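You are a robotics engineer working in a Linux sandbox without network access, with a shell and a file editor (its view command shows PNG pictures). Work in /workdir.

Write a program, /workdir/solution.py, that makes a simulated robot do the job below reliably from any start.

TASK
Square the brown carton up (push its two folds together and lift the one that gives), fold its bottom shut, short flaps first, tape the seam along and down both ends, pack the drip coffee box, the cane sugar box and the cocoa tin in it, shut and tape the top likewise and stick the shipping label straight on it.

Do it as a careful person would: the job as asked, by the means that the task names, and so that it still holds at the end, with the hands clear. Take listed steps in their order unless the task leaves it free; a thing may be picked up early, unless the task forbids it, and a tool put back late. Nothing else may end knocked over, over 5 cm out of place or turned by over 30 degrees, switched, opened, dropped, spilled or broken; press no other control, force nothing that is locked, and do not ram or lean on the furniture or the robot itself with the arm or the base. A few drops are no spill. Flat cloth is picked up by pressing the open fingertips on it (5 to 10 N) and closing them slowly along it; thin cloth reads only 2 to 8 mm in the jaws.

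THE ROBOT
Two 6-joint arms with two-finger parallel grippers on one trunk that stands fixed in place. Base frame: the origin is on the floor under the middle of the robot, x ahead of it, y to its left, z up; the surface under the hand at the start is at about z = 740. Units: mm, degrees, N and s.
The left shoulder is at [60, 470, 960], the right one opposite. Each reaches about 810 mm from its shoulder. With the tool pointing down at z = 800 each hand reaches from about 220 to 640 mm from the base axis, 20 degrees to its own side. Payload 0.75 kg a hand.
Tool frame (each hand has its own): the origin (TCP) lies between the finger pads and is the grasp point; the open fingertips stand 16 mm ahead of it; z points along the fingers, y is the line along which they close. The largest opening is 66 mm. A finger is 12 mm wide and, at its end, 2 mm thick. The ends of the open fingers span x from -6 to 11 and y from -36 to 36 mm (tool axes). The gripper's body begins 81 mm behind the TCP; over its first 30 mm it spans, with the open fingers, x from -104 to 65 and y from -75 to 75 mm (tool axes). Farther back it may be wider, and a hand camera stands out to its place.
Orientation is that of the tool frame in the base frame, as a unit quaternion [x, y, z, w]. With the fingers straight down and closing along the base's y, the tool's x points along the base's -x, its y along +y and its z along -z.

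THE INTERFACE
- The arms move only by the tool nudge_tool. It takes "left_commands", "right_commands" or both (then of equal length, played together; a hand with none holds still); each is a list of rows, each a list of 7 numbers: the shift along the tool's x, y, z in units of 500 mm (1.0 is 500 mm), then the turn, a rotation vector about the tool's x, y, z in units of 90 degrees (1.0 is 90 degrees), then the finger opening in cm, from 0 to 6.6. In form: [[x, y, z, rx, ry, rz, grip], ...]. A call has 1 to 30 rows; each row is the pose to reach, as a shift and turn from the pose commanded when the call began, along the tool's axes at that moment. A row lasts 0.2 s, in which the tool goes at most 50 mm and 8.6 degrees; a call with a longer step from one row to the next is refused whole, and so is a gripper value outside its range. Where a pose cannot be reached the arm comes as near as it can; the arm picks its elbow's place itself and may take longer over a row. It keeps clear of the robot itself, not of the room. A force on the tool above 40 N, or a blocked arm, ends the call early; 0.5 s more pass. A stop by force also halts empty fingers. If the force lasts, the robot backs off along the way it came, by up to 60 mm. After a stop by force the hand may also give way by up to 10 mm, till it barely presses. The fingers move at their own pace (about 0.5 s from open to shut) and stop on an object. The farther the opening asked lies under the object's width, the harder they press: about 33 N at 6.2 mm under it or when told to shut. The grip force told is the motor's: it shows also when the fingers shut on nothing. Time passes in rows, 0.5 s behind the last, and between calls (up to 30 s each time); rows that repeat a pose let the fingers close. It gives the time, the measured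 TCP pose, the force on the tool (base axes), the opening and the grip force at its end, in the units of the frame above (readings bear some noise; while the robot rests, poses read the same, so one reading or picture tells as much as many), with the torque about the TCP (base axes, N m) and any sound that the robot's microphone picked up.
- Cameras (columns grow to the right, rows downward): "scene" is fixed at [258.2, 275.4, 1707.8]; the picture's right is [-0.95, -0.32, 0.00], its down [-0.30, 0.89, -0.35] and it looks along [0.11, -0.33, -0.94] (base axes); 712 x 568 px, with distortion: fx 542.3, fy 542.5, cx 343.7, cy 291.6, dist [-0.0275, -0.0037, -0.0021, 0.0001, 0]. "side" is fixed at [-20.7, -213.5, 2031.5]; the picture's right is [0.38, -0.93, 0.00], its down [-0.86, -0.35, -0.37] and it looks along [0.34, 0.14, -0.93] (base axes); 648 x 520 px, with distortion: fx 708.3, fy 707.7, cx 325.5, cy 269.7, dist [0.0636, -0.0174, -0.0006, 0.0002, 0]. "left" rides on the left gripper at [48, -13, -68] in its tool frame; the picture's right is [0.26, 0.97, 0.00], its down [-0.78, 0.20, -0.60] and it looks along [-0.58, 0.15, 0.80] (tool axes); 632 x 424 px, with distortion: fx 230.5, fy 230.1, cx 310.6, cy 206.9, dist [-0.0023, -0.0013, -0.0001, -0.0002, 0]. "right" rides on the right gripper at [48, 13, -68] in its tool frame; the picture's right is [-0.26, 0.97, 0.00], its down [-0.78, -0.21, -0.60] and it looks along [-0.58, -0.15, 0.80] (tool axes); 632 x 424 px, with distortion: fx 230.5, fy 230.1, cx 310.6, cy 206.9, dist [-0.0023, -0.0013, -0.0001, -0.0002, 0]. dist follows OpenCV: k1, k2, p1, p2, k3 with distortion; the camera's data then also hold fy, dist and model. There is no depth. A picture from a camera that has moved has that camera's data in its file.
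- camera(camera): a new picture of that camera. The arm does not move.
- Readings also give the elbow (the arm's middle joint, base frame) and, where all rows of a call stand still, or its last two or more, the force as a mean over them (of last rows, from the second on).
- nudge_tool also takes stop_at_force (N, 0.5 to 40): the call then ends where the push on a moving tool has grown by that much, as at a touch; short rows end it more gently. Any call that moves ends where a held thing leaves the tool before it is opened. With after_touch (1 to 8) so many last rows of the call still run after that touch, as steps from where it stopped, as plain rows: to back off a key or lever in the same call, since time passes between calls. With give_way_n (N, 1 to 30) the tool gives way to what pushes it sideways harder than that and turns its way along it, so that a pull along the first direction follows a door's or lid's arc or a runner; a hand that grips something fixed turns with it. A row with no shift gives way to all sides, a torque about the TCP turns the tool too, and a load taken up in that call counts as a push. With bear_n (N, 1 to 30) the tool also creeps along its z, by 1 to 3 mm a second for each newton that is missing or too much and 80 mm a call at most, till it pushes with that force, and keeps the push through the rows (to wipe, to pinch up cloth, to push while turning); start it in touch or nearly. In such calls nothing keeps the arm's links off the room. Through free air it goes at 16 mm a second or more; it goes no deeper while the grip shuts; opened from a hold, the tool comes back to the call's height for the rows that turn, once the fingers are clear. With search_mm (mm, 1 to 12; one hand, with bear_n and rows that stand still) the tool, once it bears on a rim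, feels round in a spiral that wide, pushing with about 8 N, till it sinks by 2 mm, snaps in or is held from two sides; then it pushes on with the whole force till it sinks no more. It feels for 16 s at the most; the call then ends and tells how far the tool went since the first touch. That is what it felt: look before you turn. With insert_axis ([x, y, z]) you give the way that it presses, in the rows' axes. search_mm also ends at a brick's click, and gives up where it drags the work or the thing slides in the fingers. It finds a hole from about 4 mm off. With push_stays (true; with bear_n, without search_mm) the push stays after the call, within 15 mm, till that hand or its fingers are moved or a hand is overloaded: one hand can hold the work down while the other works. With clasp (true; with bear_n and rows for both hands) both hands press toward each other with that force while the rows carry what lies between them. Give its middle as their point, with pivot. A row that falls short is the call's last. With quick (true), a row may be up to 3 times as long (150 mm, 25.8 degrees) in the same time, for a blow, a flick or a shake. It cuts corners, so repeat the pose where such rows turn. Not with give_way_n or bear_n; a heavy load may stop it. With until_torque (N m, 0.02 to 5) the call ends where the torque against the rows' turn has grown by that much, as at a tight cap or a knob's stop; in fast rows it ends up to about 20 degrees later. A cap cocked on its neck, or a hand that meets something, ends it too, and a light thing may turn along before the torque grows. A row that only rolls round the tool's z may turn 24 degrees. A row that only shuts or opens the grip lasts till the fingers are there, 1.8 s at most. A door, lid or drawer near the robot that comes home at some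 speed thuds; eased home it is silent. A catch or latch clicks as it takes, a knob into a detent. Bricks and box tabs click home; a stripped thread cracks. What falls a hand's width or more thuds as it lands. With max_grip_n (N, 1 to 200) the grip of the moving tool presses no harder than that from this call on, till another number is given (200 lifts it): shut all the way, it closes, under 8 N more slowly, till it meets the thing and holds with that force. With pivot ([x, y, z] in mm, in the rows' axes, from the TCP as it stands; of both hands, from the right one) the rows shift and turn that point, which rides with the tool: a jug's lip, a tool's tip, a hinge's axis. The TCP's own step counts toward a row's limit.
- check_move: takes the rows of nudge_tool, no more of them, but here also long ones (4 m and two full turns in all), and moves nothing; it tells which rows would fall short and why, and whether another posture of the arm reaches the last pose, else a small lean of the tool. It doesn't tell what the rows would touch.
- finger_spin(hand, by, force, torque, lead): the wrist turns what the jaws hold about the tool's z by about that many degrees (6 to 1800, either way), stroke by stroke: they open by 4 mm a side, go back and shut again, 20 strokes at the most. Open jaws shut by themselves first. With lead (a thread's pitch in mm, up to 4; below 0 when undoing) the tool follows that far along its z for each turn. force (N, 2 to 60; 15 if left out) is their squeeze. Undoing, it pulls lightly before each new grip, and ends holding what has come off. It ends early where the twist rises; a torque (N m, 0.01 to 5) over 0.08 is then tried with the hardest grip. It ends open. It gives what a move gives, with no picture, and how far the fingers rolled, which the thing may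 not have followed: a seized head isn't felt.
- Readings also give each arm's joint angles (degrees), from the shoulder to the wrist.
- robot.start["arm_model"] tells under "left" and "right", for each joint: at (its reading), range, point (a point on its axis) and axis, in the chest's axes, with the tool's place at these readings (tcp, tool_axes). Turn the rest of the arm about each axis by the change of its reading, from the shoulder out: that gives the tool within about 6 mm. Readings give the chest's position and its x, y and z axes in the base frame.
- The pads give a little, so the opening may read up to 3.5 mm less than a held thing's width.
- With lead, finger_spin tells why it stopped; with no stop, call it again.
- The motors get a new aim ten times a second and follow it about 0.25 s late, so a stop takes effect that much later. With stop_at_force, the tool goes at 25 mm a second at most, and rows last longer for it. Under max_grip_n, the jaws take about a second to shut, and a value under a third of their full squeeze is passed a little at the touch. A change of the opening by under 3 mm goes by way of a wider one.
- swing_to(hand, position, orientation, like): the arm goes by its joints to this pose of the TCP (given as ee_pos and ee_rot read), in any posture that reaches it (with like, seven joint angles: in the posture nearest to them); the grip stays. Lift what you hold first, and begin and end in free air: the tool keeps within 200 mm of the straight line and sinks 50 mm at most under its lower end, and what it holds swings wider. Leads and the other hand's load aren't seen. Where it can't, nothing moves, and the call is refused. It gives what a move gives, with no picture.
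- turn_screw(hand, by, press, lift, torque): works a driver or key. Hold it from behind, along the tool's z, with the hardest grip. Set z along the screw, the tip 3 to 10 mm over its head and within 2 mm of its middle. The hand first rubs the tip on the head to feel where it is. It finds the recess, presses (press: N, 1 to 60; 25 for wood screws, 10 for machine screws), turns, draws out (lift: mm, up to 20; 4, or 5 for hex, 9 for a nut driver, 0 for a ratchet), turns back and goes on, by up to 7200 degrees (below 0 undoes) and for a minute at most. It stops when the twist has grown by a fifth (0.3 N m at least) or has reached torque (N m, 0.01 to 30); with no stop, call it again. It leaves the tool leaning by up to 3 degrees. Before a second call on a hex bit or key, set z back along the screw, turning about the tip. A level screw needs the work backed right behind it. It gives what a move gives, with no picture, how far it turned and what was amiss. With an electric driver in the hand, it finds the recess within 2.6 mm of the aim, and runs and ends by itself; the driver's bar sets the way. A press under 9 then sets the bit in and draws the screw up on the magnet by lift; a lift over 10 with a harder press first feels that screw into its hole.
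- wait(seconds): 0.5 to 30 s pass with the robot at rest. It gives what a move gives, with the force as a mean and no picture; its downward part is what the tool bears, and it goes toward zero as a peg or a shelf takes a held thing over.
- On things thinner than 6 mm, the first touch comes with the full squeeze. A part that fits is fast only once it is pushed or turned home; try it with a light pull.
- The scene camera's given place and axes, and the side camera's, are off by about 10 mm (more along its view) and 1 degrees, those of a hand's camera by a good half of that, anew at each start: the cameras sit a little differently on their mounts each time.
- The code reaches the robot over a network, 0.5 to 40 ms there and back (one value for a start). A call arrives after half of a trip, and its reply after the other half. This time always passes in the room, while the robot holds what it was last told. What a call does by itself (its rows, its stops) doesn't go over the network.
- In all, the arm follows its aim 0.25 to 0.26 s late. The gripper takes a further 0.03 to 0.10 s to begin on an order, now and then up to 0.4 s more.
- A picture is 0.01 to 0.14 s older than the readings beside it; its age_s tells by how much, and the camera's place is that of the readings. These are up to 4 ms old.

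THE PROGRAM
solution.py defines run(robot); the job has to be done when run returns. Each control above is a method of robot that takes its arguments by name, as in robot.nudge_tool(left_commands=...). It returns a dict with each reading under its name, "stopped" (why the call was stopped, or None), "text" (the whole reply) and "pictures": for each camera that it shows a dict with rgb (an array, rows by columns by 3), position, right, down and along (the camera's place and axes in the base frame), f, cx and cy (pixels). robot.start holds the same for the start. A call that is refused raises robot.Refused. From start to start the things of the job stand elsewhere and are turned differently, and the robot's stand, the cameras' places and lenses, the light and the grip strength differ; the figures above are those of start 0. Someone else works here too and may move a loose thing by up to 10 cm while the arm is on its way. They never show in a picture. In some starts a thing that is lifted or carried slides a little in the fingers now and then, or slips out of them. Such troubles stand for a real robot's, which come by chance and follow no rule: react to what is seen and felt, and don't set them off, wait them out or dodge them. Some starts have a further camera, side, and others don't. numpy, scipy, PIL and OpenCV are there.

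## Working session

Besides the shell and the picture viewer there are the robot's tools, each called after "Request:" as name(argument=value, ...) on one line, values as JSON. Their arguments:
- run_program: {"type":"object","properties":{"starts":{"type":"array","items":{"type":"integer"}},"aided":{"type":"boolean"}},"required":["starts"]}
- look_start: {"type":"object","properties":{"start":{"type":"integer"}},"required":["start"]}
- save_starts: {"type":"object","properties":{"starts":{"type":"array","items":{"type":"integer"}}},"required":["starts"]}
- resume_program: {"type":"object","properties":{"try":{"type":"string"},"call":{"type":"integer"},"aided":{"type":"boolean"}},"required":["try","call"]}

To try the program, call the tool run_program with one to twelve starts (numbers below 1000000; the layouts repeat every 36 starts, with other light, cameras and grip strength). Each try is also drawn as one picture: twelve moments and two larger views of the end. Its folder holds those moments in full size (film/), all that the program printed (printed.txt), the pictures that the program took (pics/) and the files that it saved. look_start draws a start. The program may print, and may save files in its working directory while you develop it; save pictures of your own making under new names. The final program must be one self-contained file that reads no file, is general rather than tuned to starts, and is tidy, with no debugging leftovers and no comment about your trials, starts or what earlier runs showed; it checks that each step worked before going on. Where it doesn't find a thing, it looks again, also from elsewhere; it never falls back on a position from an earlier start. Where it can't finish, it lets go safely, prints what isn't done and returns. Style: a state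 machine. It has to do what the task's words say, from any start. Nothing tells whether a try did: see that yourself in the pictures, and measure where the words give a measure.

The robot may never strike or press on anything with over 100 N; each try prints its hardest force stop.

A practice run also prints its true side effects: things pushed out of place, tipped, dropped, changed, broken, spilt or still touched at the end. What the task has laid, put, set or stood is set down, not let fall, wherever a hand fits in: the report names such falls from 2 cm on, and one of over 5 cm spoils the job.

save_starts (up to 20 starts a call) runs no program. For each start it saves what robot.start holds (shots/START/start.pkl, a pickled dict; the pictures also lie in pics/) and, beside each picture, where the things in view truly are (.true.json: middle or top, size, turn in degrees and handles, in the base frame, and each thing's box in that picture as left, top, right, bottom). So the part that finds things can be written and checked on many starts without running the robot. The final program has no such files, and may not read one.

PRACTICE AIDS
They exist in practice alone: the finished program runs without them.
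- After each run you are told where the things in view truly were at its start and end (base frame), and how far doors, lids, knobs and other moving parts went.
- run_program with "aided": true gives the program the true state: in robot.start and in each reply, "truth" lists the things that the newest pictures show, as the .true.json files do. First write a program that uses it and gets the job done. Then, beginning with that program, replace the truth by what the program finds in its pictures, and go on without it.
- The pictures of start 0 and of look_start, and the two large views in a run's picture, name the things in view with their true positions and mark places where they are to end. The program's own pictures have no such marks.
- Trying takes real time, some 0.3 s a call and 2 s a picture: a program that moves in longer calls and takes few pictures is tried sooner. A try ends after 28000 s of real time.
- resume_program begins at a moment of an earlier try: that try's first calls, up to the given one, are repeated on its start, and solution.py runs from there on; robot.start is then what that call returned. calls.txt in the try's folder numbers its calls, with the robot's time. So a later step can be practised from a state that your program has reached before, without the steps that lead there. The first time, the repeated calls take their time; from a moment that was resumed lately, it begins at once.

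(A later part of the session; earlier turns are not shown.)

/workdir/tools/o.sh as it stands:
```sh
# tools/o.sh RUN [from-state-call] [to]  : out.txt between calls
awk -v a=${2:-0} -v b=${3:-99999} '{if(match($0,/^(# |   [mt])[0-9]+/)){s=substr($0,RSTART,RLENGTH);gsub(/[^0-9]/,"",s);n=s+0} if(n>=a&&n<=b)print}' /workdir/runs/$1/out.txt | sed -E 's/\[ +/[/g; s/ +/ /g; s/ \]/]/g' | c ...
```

Request:
run_program(starts=[27,32,37,40,41,42,43,44,45,46,47,48], aided=true)

```text
start 27: the program ran to its end; ended at 478 s after 360 calls; force stops 0; side effects: none; picture: runs/072_start27/film.png
truly, at the start (base frame, mm): brown carton middle [394.0, -151.0, 742.0], turned -73.0 degrees; drip coffee box middle [479.0, 223.0, 761.0], turned -63.0 degrees; brown carton inside top [351.0, -164.0, 818.0], turned -73.0 degrees; cane sugar box middle [335.0, 78.0, 755.0], turned -113.0 degrees; cocoa tin middle [438.0, 91.0, 760.0], turned 79.0 degrees; shipping label middle [551.0, 65.0, 815.0], turned -91.0 degrees; brown carton left bottom flap middle [304.0, -147.0, 748.0], turned to 0.0 degrees (shut 90.0, open 0.0); brown carton front bottom flap middle [309.0, -177.0, 742.0], turned to 0.0 degrees (shut 90.0, open 0.0); brown carton left wall middle [385.0, -122.0, 748.0], turned to 2.0 degrees (shut 90.0, open 0.0); brown carton back bottom flap middle [353.0, -320.0, 751.0], turned to 0.0 degrees (shut 90.0, open 0.0); brown carton left top flap middle [467.0, -98.0, 748.0], turned to 0.0 degrees (shut 90.0, open 0.0); brown carton back wall middle [438.0, -295.0, 751.0], turned to 178.0 degrees (shut 90.0, open 0.0); brown carton front top flap middle [479.0, -125.0, 742.0], turned to 0.0 degrees (shut 90.0, open 0.0); brown carton back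 top flap middle [523.0, -269.0, 751.0], turned to 0.0 degrees (shut 90.0, open 0.0); label feeder middle [584.0, 65.0, 777.0], turned -91.0 degrees
truly, at the end (base frame, mm): brown carton middle [330.0, -18.0, 742.0], turned -68.0 degrees; drip coffee box middle [479.0, 223.0, 761.0], turned -63.0 degrees; cane sugar box middle [342.0, 341.0, 755.0], turned -180.0 degrees; cocoa tin middle [468.0, 358.0, 760.0], turned 91.0 degrees; shipping label middle [551.0, 65.0, 815.0], turned -91.0 degrees
truly, parts that move: brown carton left bottom flap turns from 90 (shut) to 0 (open) degrees: 0 at the start, 0 to 1.4 on the way, 1.4 at the end; brown carton front bottom flap turns from 90 (shut) to 0 (open) degrees: 0 at the start, 0 to 0.7 on the way, 0.7 at the end; brown carton left wall turns from 90 (shut) to 0 (open) degrees: 2 at the start, 2 to 135 on the way, 89.1 at the end; brown carton back bottom flap turns from 90 (shut) to 0 (open) degrees: 0 at the start, 0 to 0 on the way, 0 at the end; brown carton left top flap turns from 90 (shut) to 0 (open) degrees: 0 at the start, 0 to 0 on the way, 0 at the end; brown carton back wall turns from 90 (shut) to 0 (open) degrees: 178 at the start, 45 to 178 on the way, 90.9 at the end; brown carton front top flap turns from 90 (shut) to 0 (open) degrees: 0 at the start, 0 to 1.6 on the way, 1.3 at the end; brown carton back top flap turns from 90 (shut) to 0 (open) degrees: 0 at the start, 0 to 1.8 on the way, 1.6 at the end
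calibrate: the fingers were not made out
shut: the carton was not found
check_flaps: the carton was not found
check_flaps: the carton was not found
check_flaps: the carton was not found
check_flaps: the left arm has no room for this
check_flaps: the left arm has no room for this
check_flaps: the left arm has no room for this
Not done: shutting the bottom, taping the bottom, packing the drip coffee box, packing the cane sugar box, packing the cocoa tin, shutting the top, taping the top, the label

start 32: the program ran to its end; ended at 1050 s after 719 calls; force stops 1, the hardest at 46 N; side effects: none; picture: runs/072_start32/film.png
truly, at the start (base frame, mm): drip coffee box middle [345.0, 38.0, 761.0], turned 99.0 degrees; brown carton inside top [427.0, -140.0, 818.0], turned -87.0 degrees; cane sugar box middle [342.0, 154.0, 755.0], turned -18.0 degrees; cocoa tin middle [511.0, 39.0, 760.0], turned -71.0 degrees; shipping label middle [562.0, 153.0, 815.0], turned -80.0 degrees; brown carton back wall middle [479.0, -288.0, 751.0], turned to 178.0 degrees (shut 90.0, open 0.0); brown carton right wall middle [480.0, -318.0, 744.0], turned to 2.0 degrees (shut 90.0, open 0.0); brown carton back bottom flap middle [390.0, -292.0, 751.0], turned to 0.0 degrees (shut 90.0, open 0.0); brown carton right bottom flap middle [395.0, -322.0, 744.0], turned to -0.0 degrees (shut 90.0, open 0.0); brown carton back top flap middle [568.0, -284.0, 751.0], turned to 0.0 degrees (shut 90.0, open 0.0); brown carton right top flap middle [565.0, -314.0, 744.0], turned to -0.0 degrees (shut 90.0, open 0.0); brown carton front bottom flap middle [383.0, -142.0, 742.0], turned to 0.0 degrees (shut 90.0, open 0.0); brown carton left wall middle [470.0,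 -108.0, 748.0], turned to 2.0 degrees (shut 90.0, open 0.0); brown carton front top flap middle [560.0, -134.0, 742.0], turned to 0.0 degrees (shut 90.0, open 0.0); brown carton left bottom flap middle [385.0, -112.0, 748.0], turned to 0.0 degrees (shut 90.0, open 0.0); brown carton left top flap middle [555.0, -104.0, 748.0], turned to 0.0 degrees (shut 90.0, open 0.0)
truly, at the end (base frame, mm): brown carton middle [425.0, 16.0, 792.0], turned -55.0 degrees; drip coffee box middle [336.0, 7.0, 768.0], turned 126.0 degrees; brown carton inside top [363.0, -28.0, 748.0], turned -55.0 degrees; cane sugar box middle [334.0, 8.0, 804.0], turned -53.0 degrees; cocoa tin middle [526.0, 117.0, 767.0], turned -80.0 degrees; shipping label middle [561.0, 153.0, 815.0], turned -81.0 degrees
truly, parts that move: brown carton back wall turns from 90 (shut) to 0 (open) degrees: 178 at the start, 45 to 178 on the way, 90.5 at the end; brown carton right wall turns from 90 (shut) to 0 (open) degrees: 2 at the start, 2 to 135 on the way, 89.5 at the end; brown carton back bottom flap turns from 90 (shut) to 0 (open) degrees: 0 at the start, -1.4 to 90.3 on the way, 90 at the end; brown carton right bottom flap turns from 90 (shut) to 0 (open) degrees: -0 at the start, -0 to 125.5 on the way, 89.7 at the end; brown carton back top flap turns from 90 (shut) to 0 (open) degrees: 0 at the start, -47.9 to 1.1 on the way, -24.7 at the end; brown carton right top flap turns from 90 (shut) to 0 (open) degrees: -0 at the start, -56.9 to -0 on the way, -30.1 at the end; brown carton front bottom flap turns from 90 (shut) to 0 (open) degrees: 0 at the start, 0 to 90.3 on the way, 90 at the end; brown carton left wall turns from 90 (shut) to 0 (open) degrees: 2 at the start, 2 to 135 on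 the way, 89.5 at the end
clear_table: stopped in row 10 (left hand): the held thing left the tool; the commanded pose is now the measured one
clear_table: stopped in row 11 (left hand): the held thing left the tool; the commanded pose is now the measured one
clear_table: a finger has landed on the cocoa tin
clear_table: the cocoa tin does not stay where it was seen
clear_table: the cocoa tin does not stay where it was seen
pack: the cocoa tin does not stay where it was seen
pack: the left arm has no room for this
pack: the cocoa tin does not stay where it was seen
pack: stopped in row 3 (left hand): the force on the tool passed its limit at 46 N (the readings are from after the stop); the commanded pose is now the measured one
pack: the left arm has no room for this
pack: the left arm has no room for this
Not done: packing the cocoa tin, shutting the top, taping the top, the label

start 37: the program ran to its end; ended at 956 s after 618 calls; force stops 0; side effects: none; picture: runs/072_start37/film.png
truly, at the start (base frame, mm): brown carton middle [383.0, -119.0, 742.0], turned -92.0 degrees; drip coffee box middle [377.0, 73.0, 761.0], turned -2.0 degrees; brown carton inside top [338.0, -117.0, 818.0], turned -92.0 degrees; cane sugar box middle [350.0, 178.0, 755.0], turned 51.0 degrees; cocoa tin middle [530.0, 62.0, 760.0], turned -170.0 degrees; shipping label middle [468.0, 226.0, 815.0], turned -78.0 degrees; label feeder middle [500.0, 233.0, 777.0], turned -78.0 degrees; brown carton left bottom flap middle [299.0, -86.0, 748.0], turned to 0.0 degrees (shut 90.0, open 0.0); brown carton front bottom flap middle [294.0, -116.0, 742.0], turned to 0.0 degrees (shut 90.0, open 0.0); brown carton left wall middle [383.0, -89.0, 748.0],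 turned to 2.0 degrees (shut 90.0, open 0.0); brown carton back bottom flap middle [289.0, -266.0, 751.0], turned to 0.0 degrees (shut 90.0, open 0.0); brown carton back wall middle [378.0, -269.0, 751.0], turned to 178.0 degrees (shut 90.0, open 0.0); brown carton left top flap middle [468.0, -91.0, 748.0], turned to 0.0 degrees (shut 90.0, open 0.0); brown carton front top flap middle [471.0, -121.0, 742.0], turned to 0.0 degrees (shut 90.0, open 0.0); brown carton back top flap middle [467.0, -271.0, 751.0], turned to 0.0 degrees (shut 90.0, open 0.0)
truly, at the end (base frame, mm): brown carton middle [447.0, 34.0, 792.0], turned -50.0 degrees; drip coffee box middle [361.0, 19.0, 768.0], turned -50.0 degrees; brown carton inside top [388.0, -16.0, 748.0], turned -50.0 degrees; cane sugar box middle [360.0, 21.0, 804.0], turned -49.0 degrees; cocoa tin middle [424.0, -54.0, 767.0], turned -144.0 degrees; shipping label middle [417.0, 16.0, 845.0], turned -139.0 degrees
truly, parts that move: brown carton left bottom flap turns from 90 (shut) to 0 (open) degrees: 0 at the start, 0 to 123.1 on the way, 89.7 at the end; brown carton front bottom flap turns from 90 (shut) to 0 (open) degrees: 0 at the start, 0 to 90.3 on the way, 90 at the end; brown carton left wall turns from 90 (shut) to 0 (open) degrees: 2 at the start, 2 to 135 on the way, 89.8 at the end; brown carton back bottom flap turns from 90 (shut) to 0 (open) degrees: 0 at the start, -0.3 to 90.3 on the way, 90 at the end; brown carton back wall turns from 90 (shut) to 0 (open) degrees: 178 at the start, 45 to 178 on the way, 90.2 at the end; brown carton left top flap turns from 90 (shut) to 0 (open) degrees: 0 at the start, -52.2 to 104.3 on the way, 89.7 at the end; brown carton front top flap turns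 from 90 (shut) to 0 (open) degrees: 0 at the start, -50.2 to 90.3 on the way, 90 at the end; brown carton back top flap turns from 90 (shut) to 0 (open) degrees: 0 at the start, -48.7 to 90.3 on the way, 89.6 at the end

start 40: the program ran to its end; ended at 1003 s after 640 calls; force stops 0; side effects: none; picture: runs/072_start40/film.png
truly, at the start (base frame, mm): drip coffee box middle [334.0, 14.0, 761.0], turned -90.0 degrees; brown carton inside top [471.0, -211.0, 818.0], turned -93.0 degrees; cane sugar box middle [325.0, 164.0, 755.0], turned -2.0 degrees; cocoa tin middle [437.0, -28.0, 760.0], turned 2.0 degrees; shipping label middle [471.0, 161.0, 815.0], turned -116.0 degrees; brown carton back bottom flap middle [421.0, -359.0, 751.0], turned to 0.0 degrees (shut 90.0, open 0.0); brown carton right bottom flap middle [423.0, -389.0, 744.0], turned to -0.0 degrees (shut 90.0, open 0.0); brown carton back wall middle [509.0, -363.0, 751.0], turned to 178.0 degrees (shut 90.0, open 0.0); brown carton right wall middle [508.0, -393.0, 744.0], turned to 2.0 degrees (shut 90.0, open 0.0); brown carton front bottom flap middle [427.0, -209.0, 742.0], turned to 0.0 degrees (shut 90.0, open 0.0); brown carton left bottom flap middle [433.0, -179.0, 748.0], turned to 0.0 degrees (shut 90.0, open 0.0); brown carton left wall middle [517.0, -183.0, 748.0], turned to 2.0 degrees (shut 90.0, open 0.0); brown carton back top flap middle [598.0, -367.0, 751.0], turned to 0.0 degrees (shut 90.0, open 0.0); brown carton right top flap middle [593.0, -397.0, 744.0], turned to -0.0 degrees (shut 90.0, open 0.0); brown carton front top flap middle [605.0, -217.0, 742.0], turned to 0.0 degrees (shut 90.0, open 0.0); brown carton left top flap middle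 [602.0, -187.0, 748.0], turned to 0.0 degrees (shut 90.0, open 0.0)
truly, at the end (base frame, mm): brown carton middle [434.0, 16.0, 792.0], turned -54.0 degrees; drip coffee box middle [346.0, 7.0, 768.0], turned -53.0 degrees; brown carton inside top [372.0, -29.0, 748.0], turned -54.0 degrees; cane sugar box middle [344.0, 7.0, 804.0], turned -53.0 degrees; cocoa tin middle [403.0, -71.0, 767.0], turned 39.0 degrees; shipping label middle [402.0, -5.0, 845.0], turned -144.0 degrees
truly, parts that move: brown carton back bottom flap turns from 90 (shut) to 0 (open) degrees: 0 at the start, -1.1 to 90.3 on the way, 90 at the end; brown carton right bottom flap turns from 90 (shut) to 0 (open) degrees: -0 at the start, -0 to 101.8 on the way, 89.7 at the end; brown carton back wall turns from 90 (shut) to 0 (open) degrees: 178 at the start, 45 to 178 on the way, 90.2 at the end; brown carton right wall turns from 90 (shut) to 0 (open) degrees: 2 at the start, 2 to 135 on the way, 89.8 at the end; brown carton front bottom flap turns from 90 (shut) to 0 (open) degrees: 0 at the start, 0 to 90.3 on the way, 90 at the end; brown carton left bottom flap turns from 90 (shut) to 0 (open) degrees: 0 at the start, 0 to 124.6 on the way, 89.7 at the end; brown carton left wall turns from 90 (shut) to 0 (open) degrees: 2 at the start, 2 to 135 on the way, 89.8 at the end; brown carton back top flap turns from 90 (shut) to 0 (open) degrees: 0 at the start, -49.4 to 90.3 on the way, 89.6 at the end
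square: the carton has been moved

start 41: the program ran to its end; ended at 986 s after 631 calls; force stops 0; side effects: none; picture: runs/072_start41/film.png
truly, at the start (base frame, mm): brown carton middle [369.0, -114.0, 742.0], turned -99.0 degrees; drip coffee box middle [415.0, 275.0, 761.0], turned 12.0 degrees; brown carton inside top [325.0, -106.0, 818.0], turned -99.0 degrees; cane sugar box middle [421.0, 144.0, 755.0], turned 179.0 degrees; cocoa tin middle [583.0, -57.0, 760.0], turned -129.0 degrees; shipping label middle [559.0, 182.0, 815.0], turned -78.0 degrees; brown carton left bottom flap middle [290.0, -70.0, 748.0], turned to 0.0 degrees (shut 90.0, open 0.0); brown carton back bottom flap middle [257.0, -247.0, 751.0], turned to 0.0 degrees (shut 90.0, open 0.0); brown carton back wall middle [345.0, -262.0, 751.0], turned to 178.0 degrees (shut 90.0, open 0.0); brown carton left wall middle [374.0, -84.0, 748.0], turned to 2.0 degrees (shut 90.0, open 0.0); brown carton front bottom flap middle [281.0, -99.0, 742.0], turned to 0.0 degrees (shut 90.0, open 0.0); label feeder middle [592.0, 188.0, 777.0], turned -78.0 degrees; brown carton back top flap middle [432.0, -276.0, 751.0], turned to 0.0 degrees (shut 90.0, open 0.0); brown carton left top flap middle [457.0, -98.0, 748.0], turned to 0.0 degrees (shut 90.0, open 0.0); brown carton front top flap middle [456.0, -128.0, 742.0], turned to 0.0 degrees (shut 90.0, open 0.0)
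truly, at the end (base frame, mm): brown carton middle [434.0, 31.0, 792.0], turned -51.0 degrees; drip coffee box middle [347.0, 16.0, 768.0], turned 130.0 degrees; brown carton inside top [375.0, -18.0, 748.0], turned -51.0 degrees; cane sugar box middle [345.0, 16.0, 804.0], turned 130.0 degrees; cocoa tin middle [407.0, -59.0, 767.0], turned -138.0 degrees; shipping label middle [404.0, 11.0, 845.0], turned -138.0 degrees
truly, parts that move: brown carton left bottom flap turns from 90 (shut) to 0 (open) degrees: 0 at the start, 0 to 122.9 on the way, 89.7 at the end; brown carton back bottom flap turns from 90 (shut) to 0 (open) degrees: 0 at the start, -1.5 to 90.3 on the way, 90 at the end; brown carton back wall turns from 90 (shut) to 0 (open) degrees: 178 at the start, 45 to 178 on the way, 90.1 at the end; brown carton left wall turns from 90 (shut) to 0 (open) degrees: 2 at the start, 2 to 135 on the way, 89.9 at the end; brown carton front bottom flap turns from 90 (shut) to 0 (open) degrees: 0 at the start, 0 to 90.3 on the way, 90 at the end; brown carton back top flap turns from 90 (shut) to 0 (open) degrees: 0 at the start, -48.1 to 90.3 on the way, 89.7 at the end; brown carton left top flap turns from 90 (shut) to 0 (open) degrees: 0 at the start, -51 to 104.3 on the way, 90 at the end; brown carton front top flap turns from 90 (shut) to 0 (open) degrees: 0 at the start, -50.8 to 90.3 on the way, 90.3 at the end

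start 42: the program ran to its end; ended at 229 s after 194 calls; force stops 0; side effects: none; picture: runs/072_start42/film.png
truly, at the start (base frame, mm): brown carton middle [363.0, -234.0, 742.0], turned -104.0 degrees; drip coffee box middle [334.0, 21.0, 761.0], turned 70.0 degrees; brown carton inside top [320.0, -223.0, 818.0], turned -104.0 degrees; cane sugar box middle [476.0, -62.0, 755.0], turned 169.0 degrees; cocoa tin middle [331.0, 163.0, 760.0], turned 91.0 degrees; shipping label middle [459.0, 145.0, 815.0], turned -87.0 degrees; label feeder middle [492.0, 147.0, 777.0], turned -87.0 degrees; brown carton back top flap middle [413.0, -401.0, 751.0], turned to 0.0 degrees (shut 90.0, open 0.0); brown carton front top flap middle [450.0, -255.0, 742.0], turned to 0.0 degrees (shut 90.0, open 0.0); brown carton left top flap middle [453.0, -225.0, 748.0], turned to 0.0 degrees (shut 90.0, open 0.0); brown carton back wall middle [327.0, -379.0, 751.0], turned to 178.0 degrees (shut 90.0, open 0.0); brown carton left wall middle [371.0, -205.0, 748.0], turned to 2.0 degrees (shut 90.0, open 0.0); brown carton back bottom flap middle [241.0, -358.0, 751.0], turned to 0.0 degrees (shut 90.0, open 0.0); brown carton front bottom flap middle [277.0, -213.0, 742.0], turned to 0.0 degrees (shut 90.0, open 0.0); brown carton left bottom flap middle [288.0, -184.0, 748.0], turned to 0.0 degrees (shut 90.0, open 0.0); leaflet middle [708.0, -223.0, 873.0], turned -91.0 degrees
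truly, at the end (base frame, mm): brown carton middle [363.0, -234.0, 742.0], turned -104.0 degrees; drip coffee box middle [334.0, 21.0, 761.0], turned 70.0 degrees; brown carton inside top [320.0, -223.0, 818.0], turned -104.0 degrees; cane sugar box middle [476.0, -62.0, 755.0], turned 169.0 degrees; cocoa tin middle [331.0, 163.0, 760.0], turned 91.0 degrees; shipping label middle [459.0, 145.0, 815.0], turned -87.0 degrees
truly, parts that move: brown carton back top flap turns from 90 (shut) to 0 (open) degrees: 0 at the start, 0 to 0 on the way, 0 at the end; brown carton front top flap turns from 90 (shut) to 0 (open) degrees: 0 at the start, 0 to 0 on the way, 0 at the end; brown carton left top flap turns from 90 (shut) to 0 (open) degrees: 0 at the start, 0 to 0 on the way, 0 at the end; brown carton back wall turns from 90 (shut) to 0 (open) degrees: 178 at the start, 178 to 178 on the way, 178 at the end; brown carton left wall turns from 90 (shut) to 0 (open) degrees: 2 at the start, 2 to 2 on the way, 2 at the end; brown carton back bottom flap turns from 90 (shut) to 0 (open) degrees: 0 at the start, 0 to 0 on the way, 0 at the end; brown carton front bottom flap turns from 90 (shut) to 0 (open) degrees: 0 at the start, 0 to 0 on the way, 0 at the end; brown carton left bottom flap turns from 90 (shut) to 0 (open) degrees: 0 at the start, 0 to 0 on the way, 0 at the end
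calibrate: the flat carton was seen too seldom
calibrate: the flat carton was seen too seldom
calibrate: the flat carton was seen too seldom
calibrate: the flat carton was seen too seldom
calibrate: the flat carton was seen too seldom
calibrate: the flat carton was seen too seldom
Not done: squaring the carton, shutting the bottom, taping the bottom, packing the drip coffee box, packing the cane sugar box, packing the cocoa tin, shutting the top, taping the top, the label

start 43: the program ran to its end; ended at 971 s after 618 calls; force stops 0; side effects: none; picture: runs/072_start43/film.png
truly, at the start (base frame, mm): brown carton middle [510.0, -111.0, 742.0], turned -101.0 degrees; drip coffee box middle [345.0, 76.0, 761.0], turned -62.0 degrees; brown carton inside top [467.0, -102.0, 818.0], turned -101.0 degrees; cane sugar box middle [451.0, 177.0, 755.0], turned 109.0 degrees; cocoa tin middle [465.0, 59.0, 760.0], turned -104.0 degrees; shipping label middle [548.0, 175.0, 815.0], turned -88.0 degrees; brown carton back bottom flap middle [395.0, -241.0, 751.0], turned to 0.0 degrees (shut 90.0, open 0.0); brown carton front bottom flap middle [423.0, -94.0, 742.0], turned to 0.0 degrees (shut 90.0, open 0.0); brown carton left bottom flap middle [433.0, -65.0, 748.0], turned to 0.0 degrees (shut 90.0, open 0.0); brown carton right bottom flap middle [393.0, -271.0, 744.0], turned to -0.0 degrees (shut 90.0, open 0.0); brown carton back wall middle [482.0, -258.0, 751.0], turned to 178.0 degrees (shut 90.0, open 0.0); brown carton left wall middle [516.0, -81.0, 748.0], turned to 2.0 degrees (shut 90.0, open 0.0); label feeder middle [581.0, 176.0, 777.0], turned -88.0 degrees; brown carton left top flap middle [599.0, -97.0, 748.0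], turned to 0.0 degrees (shut 90.0, open 0.0); brown carton back top flap middle [569.0, -274.0, 751.0], turned to 0.0 degrees (shut 90.0, open 0.0); brown carton front top flap middle [598.0, -127.0, 742.0], turned to 0.0 degrees (shut 90.0, open 0.0)
truly, at the end (base frame, mm): brown carton middle [430.0, 33.0, 793.0], turned -47.0 degrees; drip coffee box middle [343.0, 7.0, 768.0], turned -45.0 degrees; cane sugar box middle [342.0, 9.0, 804.0], turned 135.0 degrees; cocoa tin middle [410.0, -59.0, 767.0], turned -35.0 degrees; shipping label middle [400.0, 8.0, 845.0], turned -135.0 degrees
truly, parts that move: brown carton back bottom flap turns from 90 (shut) to 0 (open) degrees: 0 at the start, -1.4 to 90.3 on the way, 89.9 at the end; brown carton front bottom flap turns from 90 (shut) to 0 (open) degrees: 0 at the start, 0 to 90.3 on the way, 90 at the end; brown carton left bottom flap turns from 90 (shut) to 0 (open) degrees: 0 at the start, 0 to 125.4 on the way, 89.7 at the end; brown carton right bottom flap turns from 90 (shut) to 0 (open) degrees: -0 at the start, -0 to 120 on the way, 89.7 at the end; brown carton back wall turns from 90 (shut) to 0 (open) degrees: 178 at the start, 45 to 178 on the way, 90.1 at the end; brown carton left wall turns from 90 (shut) to 0 (open) degrees: 2 at the start, 2 to 135 on the way, 89.9 at the end; brown carton left top flap turns from 90 (shut) to 0 (open) degrees: 0 at the start, -52.4 to 104.3 on the way, 90 at the end; brown carton back top flap turns from 90 (shut) to 0 (open) degrees: 0 at the start, -47.6 to 90.3 on the way, 89.7 at the end

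start 44: the program ran to its end; ended at 1008 s after 638 calls; force stops 0; side effects: none; picture: runs/072_start44/film.png
truly, at the start (base frame, mm): brown carton middle [491.0, -139.0, 742.0], turned -128.0 degrees; drip coffee box middle [390.0, 92.0, 761.0], turned 10.0 degrees; brown carton inside top [456.0, -112.0, 818.0], turned -128.0 degrees; cane sugar box middle [467.0, 304.0, 755.0], turned -113.0 degrees; cocoa tin middle [494.0, 102.0, 760.0], turned -179.0 degrees; shipping label middle [578.0, 125.0, 815.0], turned -105.0 degrees; brown carton back bottom flap middle [329.0, -203.0, 751.0], turned to 0.0 degrees (shut 90.0, open 0.0); brown carton back wall middle [399.0, -257.0, 751.0], turned to 178.0 degrees (shut 90.0, open 0.0); brown carton front bottom flap middle [421.0, -85.0, 742.0], turned to 0.0 degrees (shut 90.0, open 0.0); brown carton right bottom flap middle [313.0, -229.0, 744.0], turned to -0.0 degrees (shut 90.0, open 0.0); brown carton left bottom flap middle [442.0, -63.0, 748.0], turned to 0.0 degrees (shut 90.0, open 0.0); brown carton left wall middle [509.0, -115.0, 748.0], turned to 2.0 degrees (shut 90.0, open 0.0); brown carton back top flap middle [469.0, -312.0, 751.0], turned to 0.0 degrees (shut 90.0, open 0.0); brown carton front top flap middle [561.0, -194.0, 742.0], turned to 0.0 degrees (shut 90.0, open 0.0); brown carton left top flap middle [576.0, -168.0, 748.0], turned to 0.0 degrees (shut 90.0, open 0.0); label feeder middle [610.0, 116.0, 777.0], turned -105.0 degrees
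truly, at the end (base frame, mm): brown carton middle [434.0, 35.0, 792.0], turned -51.0 degrees; drip coffee box middle [347.0, 19.0, 768.0], turned -50.0 degrees; brown carton inside top [375.0, -13.0, 748.0], turned -51.0 degrees; cane sugar box middle [346.0, 20.0, 804.0], turned 130.0 degrees; shipping label middle [400.0, 13.0, 845.0], turned -141.0 degrees
truly, parts that move: brown carton back bottom flap turns from 90 (shut) to 0 (open) degrees: 0 at the start, -1.4 to 90.3 on the way, 89.9 at the end; brown carton back wall turns from 90 (shut) to 0 (open) degrees: 178 at the start, 45 to 178 on the way, 90.1 at the end; brown carton front bottom flap turns from 90 (shut) to 0 (open) degrees: 0 at the start, -1.1 to 90.3 on the way, 90 at the end; brown carton right bottom flap turns from 90 (shut) to 0 (open) degrees: -0 at the start, -0 to 124.7 on the way, 89.8 at the end; brown carton left bottom flap turns from 90 (shut) to 0 (open) degrees: 0 at the start, 0 to 124.7 on the way, 89.7 at the end; brown carton left wall turns from 90 (shut) to 0 (open) degrees: 2 at the start, 2 to 135 on the way, 89.9 at the end; brown carton back top flap turns from 90 (shut) to 0 (open) degrees: 0 at the start, -47.9 to 90.3 on the way, 89.7 at the end; brown carton front top flap turns from 90 (shut) to 0 (open) degrees: 0 at the start, -51.7 to 90.3 on the way, 90.3 at the end

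start 45: the program ran to its end; ended at 952 s after 620 calls; force stops 0; side effects: none; picture: runs/072_start45/film.png
truly, at the start (base frame, mm): brown carton middle [456.0, -91.0, 742.0], turned -100.0 degrees; drip coffee box middle [390.0, 138.0, 761.0], turned -171.0 degrees; brown carton inside top [412.0, -83.0, 818.0], turned -100.0 degrees; cane sugar box middle [378.0, 299.0, 755.0], turned -139.0 degrees; cocoa tin middle [576.0, 54.0, 760.0], turned -75.0 degrees; shipping label middle [585.0, 174.0, 815.0], turned -84.0 degrees; brown carton left bottom flap middle [377.0, -46.0, 748.0], turned to 0.0 degrees (shut 90.0, open 0.0); brown carton front bottom flap middle [368.0, -75.0, 742.0], turned to 0.0 degrees (shut 90.0, open 0.0); brown carton back bottom flap middle [341.0, -222.0, 751.0], turned to 0.0 degrees (shut 90.0, open 0.0); brown carton left wall middle [461.0, -61.0, 748.0], turned to 2.0 degrees (shut 90.0, open 0.0); brown carton back wall middle [429.0, -238.0, 751.0], turned to 178.0 degrees (shut 90.0, open 0.0); brown carton left top flap middle [545.0, -76.0, 748.0], turned to 0.0 degrees (shut 90.0, open 0.0); brown carton front top flap middle [543.0, -107.0, 742.0], turned to 0.0 degrees (shut 90.0, open 0.0); brown carton back top flap middle [516.0, -254.0, 751.0], turned to 0.0 degrees (shut 90.0, open 0.0); label feeder middle [617.0, 177.0, 777.0], turned -84.0 degrees
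truly, at the end (base frame, mm): brown carton middle [438.0, 35.0, 792.0], turned -49.0 degrees; drip coffee box middle [346.0, 18.0, 768.0], turned -48.0 degrees; cane sugar box middle [344.0, 19.0, 804.0], turned -50.0 degrees; cocoa tin middle [412.0, -54.0, 767.0], turned -68.0 degrees; shipping label middle [408.0, 17.0, 845.0], turned -138.0 degrees
truly, parts that move: brown carton left bottom flap turns from 90 (shut) to 0 (open) degrees: 0 at the start, 0 to 125.3 on the way, 89.7 at the end; brown carton front bottom flap turns from 90 (shut) to 0 (open) degrees: 0 at the start, 0 to 90.3 on the way, 90 at the end; brown carton back bottom flap turns from 90 (shut) to 0 (open) degrees: 0 at the start, -1.5 to 90.3 on the way, 90 at the end; brown carton left wall turns from 90 (shut) to 0 (open) degrees: 2 at the start, 2 to 135 on the way, 89.7 at the end; brown carton back wall turns from 90 (shut) to 0 (open) degrees: 178 at the start, 45 to 178 on the way, 90.3 at the end; brown carton left top flap turns from 90 (shut) to 0 (open) degrees: 0 at the start, -53.3 to 104.3 on the way, 90 at the end; brown carton front top flap turns from 90 (shut) to 0 (open) degrees: 0 at the start, -52.1 to 90.3 on the way, 90.3 at the end; brown carton back top flap turns from 90 (shut) to 0 (open) degrees: 0 at the start, -48.7 to 90.3 on the way, 89.7 at the end

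start 46: the program ran to its end; ended at 1283 s after 851 calls; force stops 0; side effects: none; picture: runs/072_start46/film.png
truly, at the start (base frame, mm): brown carton middle [462.0, -138.0, 742.0], turned -100.0 degrees; drip coffee box middle [361.0, 79.0, 761.0], turned -128.0 degrees; brown carton inside top [419.0, -131.0, 818.0], turned -100.0 degrees; cane sugar box middle [393.0, 242.0, 755.0], turned -6.0 degrees; cocoa tin middle [495.0, 87.0, 760.0], turned -26.0 degrees; shipping label middle [531.0, 208.0, 815.0], turned -90.0 degrees; brown carton left bottom flap middle [384.0, -94.0, 748.0], turned to 0.0 degrees (shut 90.0, open 0.0); brown carton front bottom flap middle [375.0, -123.0, 742.0], turned to 0.0 degrees (shut 90.0, open 0.0); brown carton back bottom flap middle [349.0, -271.0, 751.0], turned to 0.0 degrees (shut 90.0, open 0.0); brown carton left wall middle [468.0, -108.0, 748.0], turned to 2.0 degrees (shut 90.0, open 0.0); brown carton right bottom flap middle [348.0, -301.0, 744.0], turned to -0.0 degrees (shut 90.0, open 0.0); brown carton back wall middle [437.0, -286.0, 751.0], turned to 178.0 degrees (shut 90.0, open 0.0); label feeder middle [564.0, 208.0, 777.0], turned -90.0 degrees; brown carton left top flap middle [551.0, -123.0, 748.0], turned to 0.0 degrees (shut 90.0, open 0.0); brown carton front top flap middle [550.0, -153.0, 742.0], turned to 0.0 degrees (shut 90.0, open 0.0); brown carton back top flap middle [524.0, -301.0, 751.0], turned to 0.0 degrees (shut 90.0, open 0.0)
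truly, at the end (base frame, mm): brown carton middle [438.0, 31.0, 792.0], turned -50.0 degrees; drip coffee box middle [351.0, 17.0, 768.0], turned -50.0 degrees; cane sugar box middle [352.0, 16.0, 804.0], turned -50.0 degrees; cocoa tin middle [414.0, -60.0, 767.0], turned -16.0 degrees; shipping label middle [410.0, 16.0, 845.0], turned -139.0 degrees
truly, parts that move: brown carton left bottom flap turns from 90 (shut) to 0 (open) degrees: 0 at the start, 0 to 119.3 on the way, 89.7 at the end; brown carton front bottom flap turns from 90 (shut) to 0 (open) degrees: 0 at the start, 0 to 90.3 on the way, 90 at the end; brown carton back bottom flap turns from 90 (shut) to 0 (open) degrees: 0 at the start, 0 to 90.3 on the way, 90 at the end; brown carton left wall turns from 90 (shut) to 0 (open) degrees: 2 at the start, 2 to 135 on the way, 89.7 at the end; brown carton right bottom flap turns from 90 (shut) to 0 (open) degrees: -0 at the start, -0 to 126.6 on the way, 89.7 at the end; brown carton back wall turns from 90 (shut) to 0 (open) degrees: 178 at the start, 45 to 178 on the way, 90.3 at the end; brown carton left top flap turns from 90 (shut) to 0 (open) degrees: 0 at the start, -51.9 to 104.3 on the way, 89.8 at the end; brown carton front top flap turns from 90 (shut) to 0 (open) degrees: 0 at the start, -53.2 to 90.3 on the way, 90.1 at the end
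pack: stopped in row 8 (left hand): the held thing left the tool; the commanded pose is now the measured one
tape: stopped in row 1 (right hand): the held thing left the tool; the commanded pose is now the measured one
tape: the roller did not find the carton

start 47: the program ran to its end; ended at 1030 s after 659 calls; force stops 0; side effects: none; picture: runs/072_start47/film.png
truly, at the start (base frame, mm): brown carton middle [433.0, -197.0, 742.0], turned -90.0 degrees; drip coffee box middle [416.0, 12.0, 761.0], turned -29.0 degrees; brown carton inside top [388.0, -197.0, 818.0], turned -90.0 degrees; cane sugar box middle [358.0, 115.0, 755.0], turned 9.0 degrees; cocoa tin middle [550.0, -42.0, 760.0], turned 172.0 degrees; shipping label middle [531.0, 108.0, 815.0], turned -90.0 degrees; brown carton front bottom flap middle [344.0, -197.0, 742.0], turned to 0.0 degrees (shut 90.0, open 0.0); brown carton left bottom flap middle [348.0, -167.0, 748.0], turned to 0.0 degrees (shut 90.0, open 0.0); brown carton left wall middle [433.0, -167.0, 748.0], turned to 2.0 degrees (shut 90.0, open 0.0); brown carton back bottom flap middle [344.0, -347.0, 751.0], turned to 0.0 degrees (shut 90.0, open 0.0); brown carton back wall middle [433.0, -347.0, 751.0], turned to 178.0 degrees (shut 90.0, open 0.0); brown carton right bottom flap middle [348.0, -377.0, 744.0], turned to -0.0 degrees (shut 90.0, open 0.0); brown carton left top flap middle [518.0, -167.0, 748.0], turned to 0.0 degrees (shut 90.0, open 0.0); brown carton front top flap middle [522.0, -197.0, 742.0], turned to 0.0 degrees (shut 90.0, open 0.0); brown carton back top flap middle [522.0, -347.0, 751.0], turned to 0.0 degrees (shut 90.0, open 0.0); label feeder middle [564.0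, 108.0, 777.0], turned -90.0 degrees
truly, at the end (base frame, mm): brown carton middle [442.0, 29.0, 792.0], turned -51.0 degrees; drip coffee box middle [354.0, 14.0, 768.0], turned -51.0 degrees; brown carton inside top [382.0, -18.0, 748.0], turned -51.0 degrees; cane sugar box middle [350.0, 19.0, 804.0], turned -51.0 degrees; cocoa tin middle [413.0, -61.0, 767.0], turned 146.0 degrees; shipping label middle [412.0, 8.0, 845.0], turned -141.0 degrees
truly, parts that move: brown carton front bottom flap turns from 90 (shut) to 0 (open) degrees: 0 at the start, 0 to 90.3 on the way, 90 at the end; brown carton left bottom flap turns from 90 (shut) to 0 (open) degrees: 0 at the start, 0 to 123 on the way, 89.7 at the end; brown carton left wall turns from 90 (shut) to 0 (open) degrees: 2 at the start, 2 to 135 on the way, 89.8 at the end; brown carton back bottom flap turns from 90 (shut) to 0 (open) degrees: 0 at the start, -1.5 to 90.3 on the way, 89.9 at the end; brown carton back wall turns from 90 (shut) to 0 (open) degrees: 178 at the start, 45 to 178 on the way, 90.2 at the end; brown carton right bottom flap turns from 90 (shut) to 0 (open) degrees: -0 at the start, -0 to 105.2 on the way, 89.7 at the end; brown carton left top flap turns from 90 (shut) to 0 (open) degrees: 0 at the start, -51.6 to 104.3 on the way, 90 at the end; brown carton front top flap turns from 90 (shut) to 0 (open) degrees: 0 at the start, -49 to 90.3 on the way, 90.3 at the end
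stand_up: the carton has been moved

start 48: the program ran to its end; ended at 971 s after 622 calls; force stops 0; side effects: none; picture: runs/072_start48/film.png
truly, at the start (base frame, mm): brown carton middle [433.0, -47.0, 742.0], turned -90.0 degrees; drip coffee box middle [317.0, 152.0, 761.0], turned -160.0 degrees; brown carton inside top [388.0, -47.0, 818.0], turned -90.0 degrees; cane sugar box middle [403.0, 263.0, 755.0], turned -139.0 degrees; cocoa tin middle [599.0, 94.0, 760.0], turned 92.0 degrees; shipping label middle [531.0, 258.0, 815.0], turned -90.0 degrees; brown carton back bottom flap middle [344.0, -197.0, 751.0], turned to 0.0 degrees (shut 90.0, open 0.0); brown carton front bottom flap middle [344.0, -47.0, 742.0], turned to 0.0 degrees (shut 90.0, open 0.0); brown carton left bottom flap middle [348.0, -17.0, 748.0], turned to 0.0 degrees (shut 90.0, open 0.0); brown carton back wall middle [433.0, -197.0, 751.0], turned to 178.0 degrees (shut 90.0, open 0.0); brown carton right bottom flap middle [348.0, -227.0, 744.0], turned to -0.0 degrees (shut 90.0, open 0.0); brown carton left wall middle [433.0, -17.0, 748.0], turned to 2.0 degrees (shut 90.0, open 0.0); brown carton right wall middle [433.0, -227.0, 744.0], turned to 2.0 degrees (shut 90.0, open 0.0); label feeder middle [564.0, 258.0, 777.0], turned -90.0 degrees; brown carton back top flap middle [522.0, -197.0, 751.0], turned to 0.0 degrees (shut 90.0, open 0.0); brown carton left top flap middle [518.0, -17.0, 748.0], turned to 0.0 degrees (shut 90.0, open 0.0)
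truly, at the end (base frame, mm): brown carton middle [438.0, 30.0, 792.0], turned -50.0 degrees; drip coffee box middle [349.0, 17.0, 768.0], turned 131.0 degrees; brown carton inside top [379.0, -20.0, 748.0], turned -50.0 degrees; cane sugar box middle [347.0, 19.0, 804.0], turned 131.0 degrees; cocoa tin middle [410.0, -58.0, 767.0], turned 63.0 degrees; shipping label middle [402.0, 7.0, 845.0], turned -141.0 degrees
truly, parts that move: brown carton back bottom flap turns from 90 (shut) to 0 (open) degrees: 0 at the start, -1.1 to 90.3 on the way, 90 at the end; brown carton front bottom flap turns from 90 (shut) to 0 (open) degrees: 0 at the start, 0 to 90.3 on the way, 90 at the end; brown carton left bottom flap turns from 90 (shut) to 0 (open) degrees: 0 at the start, 0 to 122.1 on the way, 89.7 at the end; brown carton back wall turns from 90 (shut) to 0 (open) degrees: 178 at the start, 45 to 178 on the way, 90.3 at the end; brown carton right bottom flap turns from 90 (shut) to 0 (open) degrees: -0 at the start, -0 to 125.4 on the way, 89.7 at the end; brown carton left wall turns from 90 (shut) to 0 (open) degrees: 2 at the start, 2 to 135 on the way, 89.7 at the end; brown carton right wall turns from 90 (shut) to 0 (open) degrees: 2 at the start, 2 to 135 on the way, 89.7 at the end; brown carton back top flap turns from 90 (shut) to 0 (open) degrees: 0 at the start, -46.3 to 90.3 on the way, 89.6 at the end
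```

```bash
cd /workdir; W=170 tools/o.sh 072_start42 0 70 | grep -v '^ m' | head -30; echo; W=170 tools/o.sh 072_start27 0 400 | grep -v '^ m' | head -90; cat tools/v.py
```

```text
# 0 calibrate t=0 real=0
 find [5] card q 0.89 [341.2 -307.2 -105.7] 0.1s
 = flat [341.2 -307.2 -105.7] err [-3.8 -1. -1.9]
!! calibrate: the flat carton was seen too seldom
# 34 calibrate t=41 real=65
 find [37] card q 0.99 [345.9 -309.8 -104.8] 0.1s
 = flat [345.9 -309.8 -104.8] err [0.9 -3.6 -1.]
!! calibrate: the flat carton was seen too seldom
# 66 calibrate t=78 real=119
 find [69] card q 0.99 [346.1 -309.8 -104.8] 0.1s
 = flat [346.1 -309.8 -104.8] err [1. -3.6 -1.]
!! calibrate: the flat carton was seen too seldom

# 0 calibrate t=0 real=0
 find [5] card q 0.99 [404.4 -216.7 -72.1] 0.1s
 = flat [404.4 -216.7 -72.1] err [-11.3 6. 1.1]
!! calibrate: the fingers were not made out
# 25 calibrate t=30 real=50
 find [28] card q 0.97 [406.1 -216. -71.9] 0.1s
 = flat [406.1 -216. -71.9] err [-9.7 6.8 1.2]
 fit [32, 35, 39, 43, 47, 51, 54, 58, 62, 66] q 0.89 [408. -221. -73.1]
 cal left [-1.4 -1.6 0.8 3.8 3. 3.] [5. -11. -9.9 0. -0.6 1.]
 cal right [-0.4 -0.3 -0.2 2.1 2.6 0.7] [-7.7 -1.5 0.4 -0.1 -0.3 -0.3]
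 find [69] card q 0.97 [435. -204.4 -72.2] 0.1s
# 69 survey t=81 real=137
 find [72] teal q 0.93 [469. 225.8 -62.6] 0.1s
 find [72] teal q 0.88 [461.5 227.2 -64.] 0.2s
 = drip coffee box [469. 225.8] err [-10. 2.8] 0
 find [72] yellow q 0.90 [324.5 77.3 66.3] 0.1s
 find [72] yellow q 0.72 [323.5 81.2 66.3] 0.2s
 = cane sugar box [324.5 77.3] err [-10.5 -0.7] -1
 find [72] red q 0.94 [427. 94.4 0.] 0.0s
 find [72] red q 0.89 [422.3 97.7 49.6] 0.3s
 = cocoa tin [427. 94.4] err [-11. 3.4] 0
 find [72] white q 0.96 [533.5 72.3 -0.9] 0.2s
 find [72] light q 0.00 [520. 190. 0.] 0.0s
 = label [533.5 72.3] err [-17.5 7.3] 0.1
 find [78] red q 0.97 [422.8 -582.4 37.4] 0.1s
 = gun [422.8 -582.4] err [-6.8 2.3] 0.4
# 78 clear_table t=91 real=157
 enter 79 left room 14 option [1] [63 38 67 -13 86 132]
 find [84] yellow q 1.00 [326. 86.6 66.7] 0.0s
 find [84] yellow q 0.72 [322.9 65.6 66.4] 0.2s
 = cane sugar box [326. 86.6] err [-9. 8.6] -0
# 92 clear_table t=119 real=199
 enter 92 left room 14 option [1] [51 26 86 -13 56 47]
 find [96] red q 0.99 [431.1 94.6 -0.5] 0.1s
 find [96] red q 0.62 [426.5 96. 78.2] 0.1s
 = cocoa tin [431.1 94.6] err [-6.9 3.6] -0
# 104 clear_table t=143 real=234
# 104 lay_out t=143 real=234
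 find [108] card q 0.97 [407.8 -219.9 -72.9] 0.1s
 = flat [407.8 -219.9 -72.9] err [-7.9 2.9 0.2]
 enter 108 right room 14 option [0] [35 19 106 2 45 -11]
 find [115] card q 0.98 [363.8 -113.5 -72.1] 0.1s
 = flat [363.8 -113.5 -72.1] err [-8.3 3.1 0.2]
# 115 square t=160 real=255
 enter 115 left room 14 option [0] [56 21 108 12 31 -25]
 enter 116 right room 14 option [0] [9 23 107 37 61 -120]
 find [119] card q 0.67 [397.9 -118.1 -71.] 0.5s
# 137 stand_up t=197 real=310
 find [142, 147] card q 0.81 [337.5 -48.1 -72.8 88.6] 0.5s
 enter 147 left room -7 option [0] [65 11 142 19 -43 -58]
 enter 149 right room 12 option [0] [16 38 90 60 94 -84]
 find [152] card q 0.87 [347.3 13.4 -162.5 87.4] 0.4s
 SHORT 153 left rm can: row 4 (row 4: the arm would meet the robot's body; short by 12.0 mm and 0.0 degrees)
 SHORT 154 left rm can: row 1 (row 1: the arm would meet the robot's body; short by 29.0 mm and 1.0 degrees)
 SHORT 155 left rm can: row 1 (row 1: the arm would meet the robot's body; short by 33.0 mm and 1.0 degrees)
 SHORT 156 left rm can: row 1 (row 1: the arm would meet the robot's body; short by 42.0 mm and 0.0 degrees)
 SHORT 157 left rm can: row 1 (row 1: the arm would meet the robot's body; short by 43.0 mm and 0.0 degrees)
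# 164 shut t=234 real=368
 find [168, 172] card q 0.51 [318.2 -7.5 24.9 -3.4 4.5 -81.4 -49.2 -2.4 0. 0. 0. -1.5] 1.4s
 find [175, 178] card q 0.40 [318.7 -15.8 10.2 26.1 -13.3 -7.8 25.5 -24.6 -7.4 -10.7 -4.7 -2.4] 1.5s
 find [182, 186] card q 0.24 [311. -12.5 -81. 12.9 -23.8 9.4 -26.3 -21. 4.8 0. -3.6 -0.] 1.2s
 find [189, 192] card q 0.54 [314. -22.6 -45.3 -20. -36.2 -10.1 -19.3 -96.6 -1.6 1.5 -0.8 0.] 2.3s
 find [195, 198] card q 0.53 [282.1 -32.7 -68.2 1.2 1. -0.2 23.1 -87.7 0. 2.5 -0. -0.7] 2.2s
!! shut: the carton was not found
# 200 check_flaps t=281 real=448
 find [203, 206] card q 0.45 [322.1 -12.1 27.4 -4. 2.5 21.2 -37.5 31. 0. 0.2 0. -0.7] 0.9s
 find [209, 212] card q 0.34 [314.9 -19.5 2.9 3.1 -2.8 9. 26.1 -45.4 0. -5.4 1.3 -1.6] 1.3s
 find [216, 220] card q 0.19 [330. -15.6 -66.7 8.1 11.7 -40.7 -48.2 4. 1.1 -0.7 -1.5 0.] 1.4s
 find [223, 226] card q 0.40 [312.5 -20.2 -45.6 -18. -29.2 -7.2 -18.9 -59. 0.4 0.6 -2.2 -0.8] 1.5s
 find [229, 232] card q 0.41 [307.5 0.6 21.5 0.5 -2.9 0.8 17.3 14.8 0. 0. -2.5 0.] 1.6s
!! check_flaps: the carton was not found
# 234 check_flaps t=322 real=518
 find [237, 240] card q 0.47 [321.8 -11.8 27.4 -3.9 2.4 21.6 -37.8 30.9 0. 0.4 0. -0.6] 1.2s
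 find [243, 246] card q 0.33 [323. -25.1 14.2 21.4 -19.7 -6.5 25.1 -36. -5.5 -9.9 -3.8 -0.3] 1.3s
 find [250, 254] card q 0.21 [326.9 -14.5 -61.8 5.7 8.7 -46. -51.7 6.6 2.3 -0.7 -0.1 0.] 1.0s
 find [257, 260] card q 0.41 [312.5 -21. -45.8 -18.2 -30.3 -8.3 -17.5 -55.2 -0.1 1.3 -1.8 -0.8] 2.1s
 find [263, 266] card q 0.38 [306.2 -0. 21.5 0.4 -1.2 0.4 17.6 14.2 0. 0. -2.4 -0.1] 1.2s
!! check_flaps: the carton was not found
# 268 check_flaps t=363 real=581
 find [271, 274] card q 0.46 [322. -11.1 26.5 -3.7 2.7 22.7 -39.4 31.7 0. 0. 0. -0.8] 1.0s
 find [277, 280] card q 0.32 [322.9 -25.3 13.8 21.9 -11.8 -6.6 27.3 -37.9 -5.9 -9.7 -3.5 -0.1] 1.3s
 find [284, 288] card q 0.28 [313.8 -12.1 -82.2 14.2 -23.3 6.5 -27.8 -21.8 3.4 0. -3.9 0.] 1.2s
 find [291, 294] card q 0.38 [312.6 -19.3 -45. -16.7 -27.8 -6.7 -18.2 -51.6 0.4 -0.7 -1.6 -0.9] 1.8s
 find [297, 300] card q 0.39 [321.7 -16.7 -40.6 -26.6 -20.2 -46.1 1.5 9.9 -5.9 -3. -2.7 -3.4] 1.5s
!! check_flaps: the carton was not found
# 302 check_flaps t=404 real=641
 find [305, 308] card q 0.46 [317.8 -8. 24.1 -2. 6.2 23.8 -48.9 -14.5 0. 0. 0. -2.9] 1.0s
 find [311, 314] card q 0.38 [319.6 -16.9 9.9 26.7 -12. -7.1 26.7 -18.6 -7.4 -10. -3.5 -1.7] 1.0s
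 find [318, 322] card q 0.21 [315.9 -22. 3.7 4.1 -18.9 1. -11.8 -20.3 0.2 0. -0.9 -1.7] 0.9s
 find [325, 328] card q 0.56 [313.6 -22.8 -45.5 -19.5 -35.9 -8. -18.6 -96.3 -1.6 1.2 -0.7 0.] 2.3s
import json,glob,pickle,sys,time,os
from PIL import Image
for f in sorted(glob.glob('/workdir/src/[a-h]_*.py')): exec(open(f).read())
np.set_printoptions(precision=1,suppress=True,linewidth=170)
sys.path.insert(0,'/workdir/tools'); from layout import things
def shot(f):
    d=json.load(open(f.replace('.png','.json'))); d['rgb']=np.array(Image.open(f).convert('RGB')); return d
def pic(f,slack=LOOSE_CAMERA_SLACK):
    d=shot(f); u,_,vt=np.linalg.svd(np.column_stack([d['right'],d['down'],d['along']])); return Picture(d,vec(*d['position']),u@vt,slack)
def draw(p,shape,s,k=0,col=(0,255,0),im=None):
    im=np.clip(p.rgb-4,0,255).astype('u1')[...,::-1].copy() if im is None else im
    for q in p.silhouette(shape.hulls(s.x),None if s.nudges is None else s.nudges[k]): cv2.polylines(im,[(np.clip(q,-2000,2000)*16).round().astype('i4')],True,col,1,cv2.LINE_AA,4)
    return im
def sheet(ims,cols,scale=1,f='/workdir/view/m.png'):
    h=max(i.shape[0] for i in ims); w=max(i.shape[1] for i in ims); ims=[cv2.copyMakeBorder(i,0,h-i.shape[0],0,w-i.shape[1],0) for i in ims]; ims+=[ims[0]*0]*(-len(ims)%cols)
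    cv2.imwrite(f,cv2.resize(np.vstack([np.hstack(ims[i:i+cols]) for i in range(0,len(ims),cols)]),None,fx=scale,fy=scale,interpolation=cv2.INTER_AREA))
def runpic(run,n):
    L,P=pickle.load(open(f'/workdir/runs/{run}/log.pkl','rb')); P={k:(p,R) for k,p,R in P}; ns=[k for k,name,_ in L if name=='camera']
    f=sorted(glob.glob(f'/workdir/runs/{run}/pics/*.png'),key=lambda f:int(os.path.basename(f).split('_')[0]))[ns.index(n)-len(ns)]
    p=Picture(shot(f),*P[n],CAMERA_SLACK); p.n=n; return p
def truth(run,n):
    T={}
    for k,_,r in pickle.load(open(f'/workdir/runs/{run}/log.pkl','rb'))[0]:
        t=r.get('truth') or []; t=t['things'] if isinstance(t,dict) else t
        if k<=n: T.update({x['name']:x for x in t})
    return T
def runhands(run,n):
    """Hands with the calibration and the readings of call n"""
    L=pickle.load(open(f'/workdir/runs/{run}/log.pkl','rb'))[0]; r={}
    for k,_,x in L:
        if k<=n: r.update(x)
    h=Hands(type('R',(),dict(start=r))); f=sorted(glob.glob(f'/workdir/runs/{run}/state_*.pkl'),key=os.path.getmtime)[-1]
    for a,b in zip(h.arms,pickle.load(open(f,'rb'))[0][2]['hands'][1]): a.zero,a.mount=b[2]['zero'],b[2]['mount']
    return h
```

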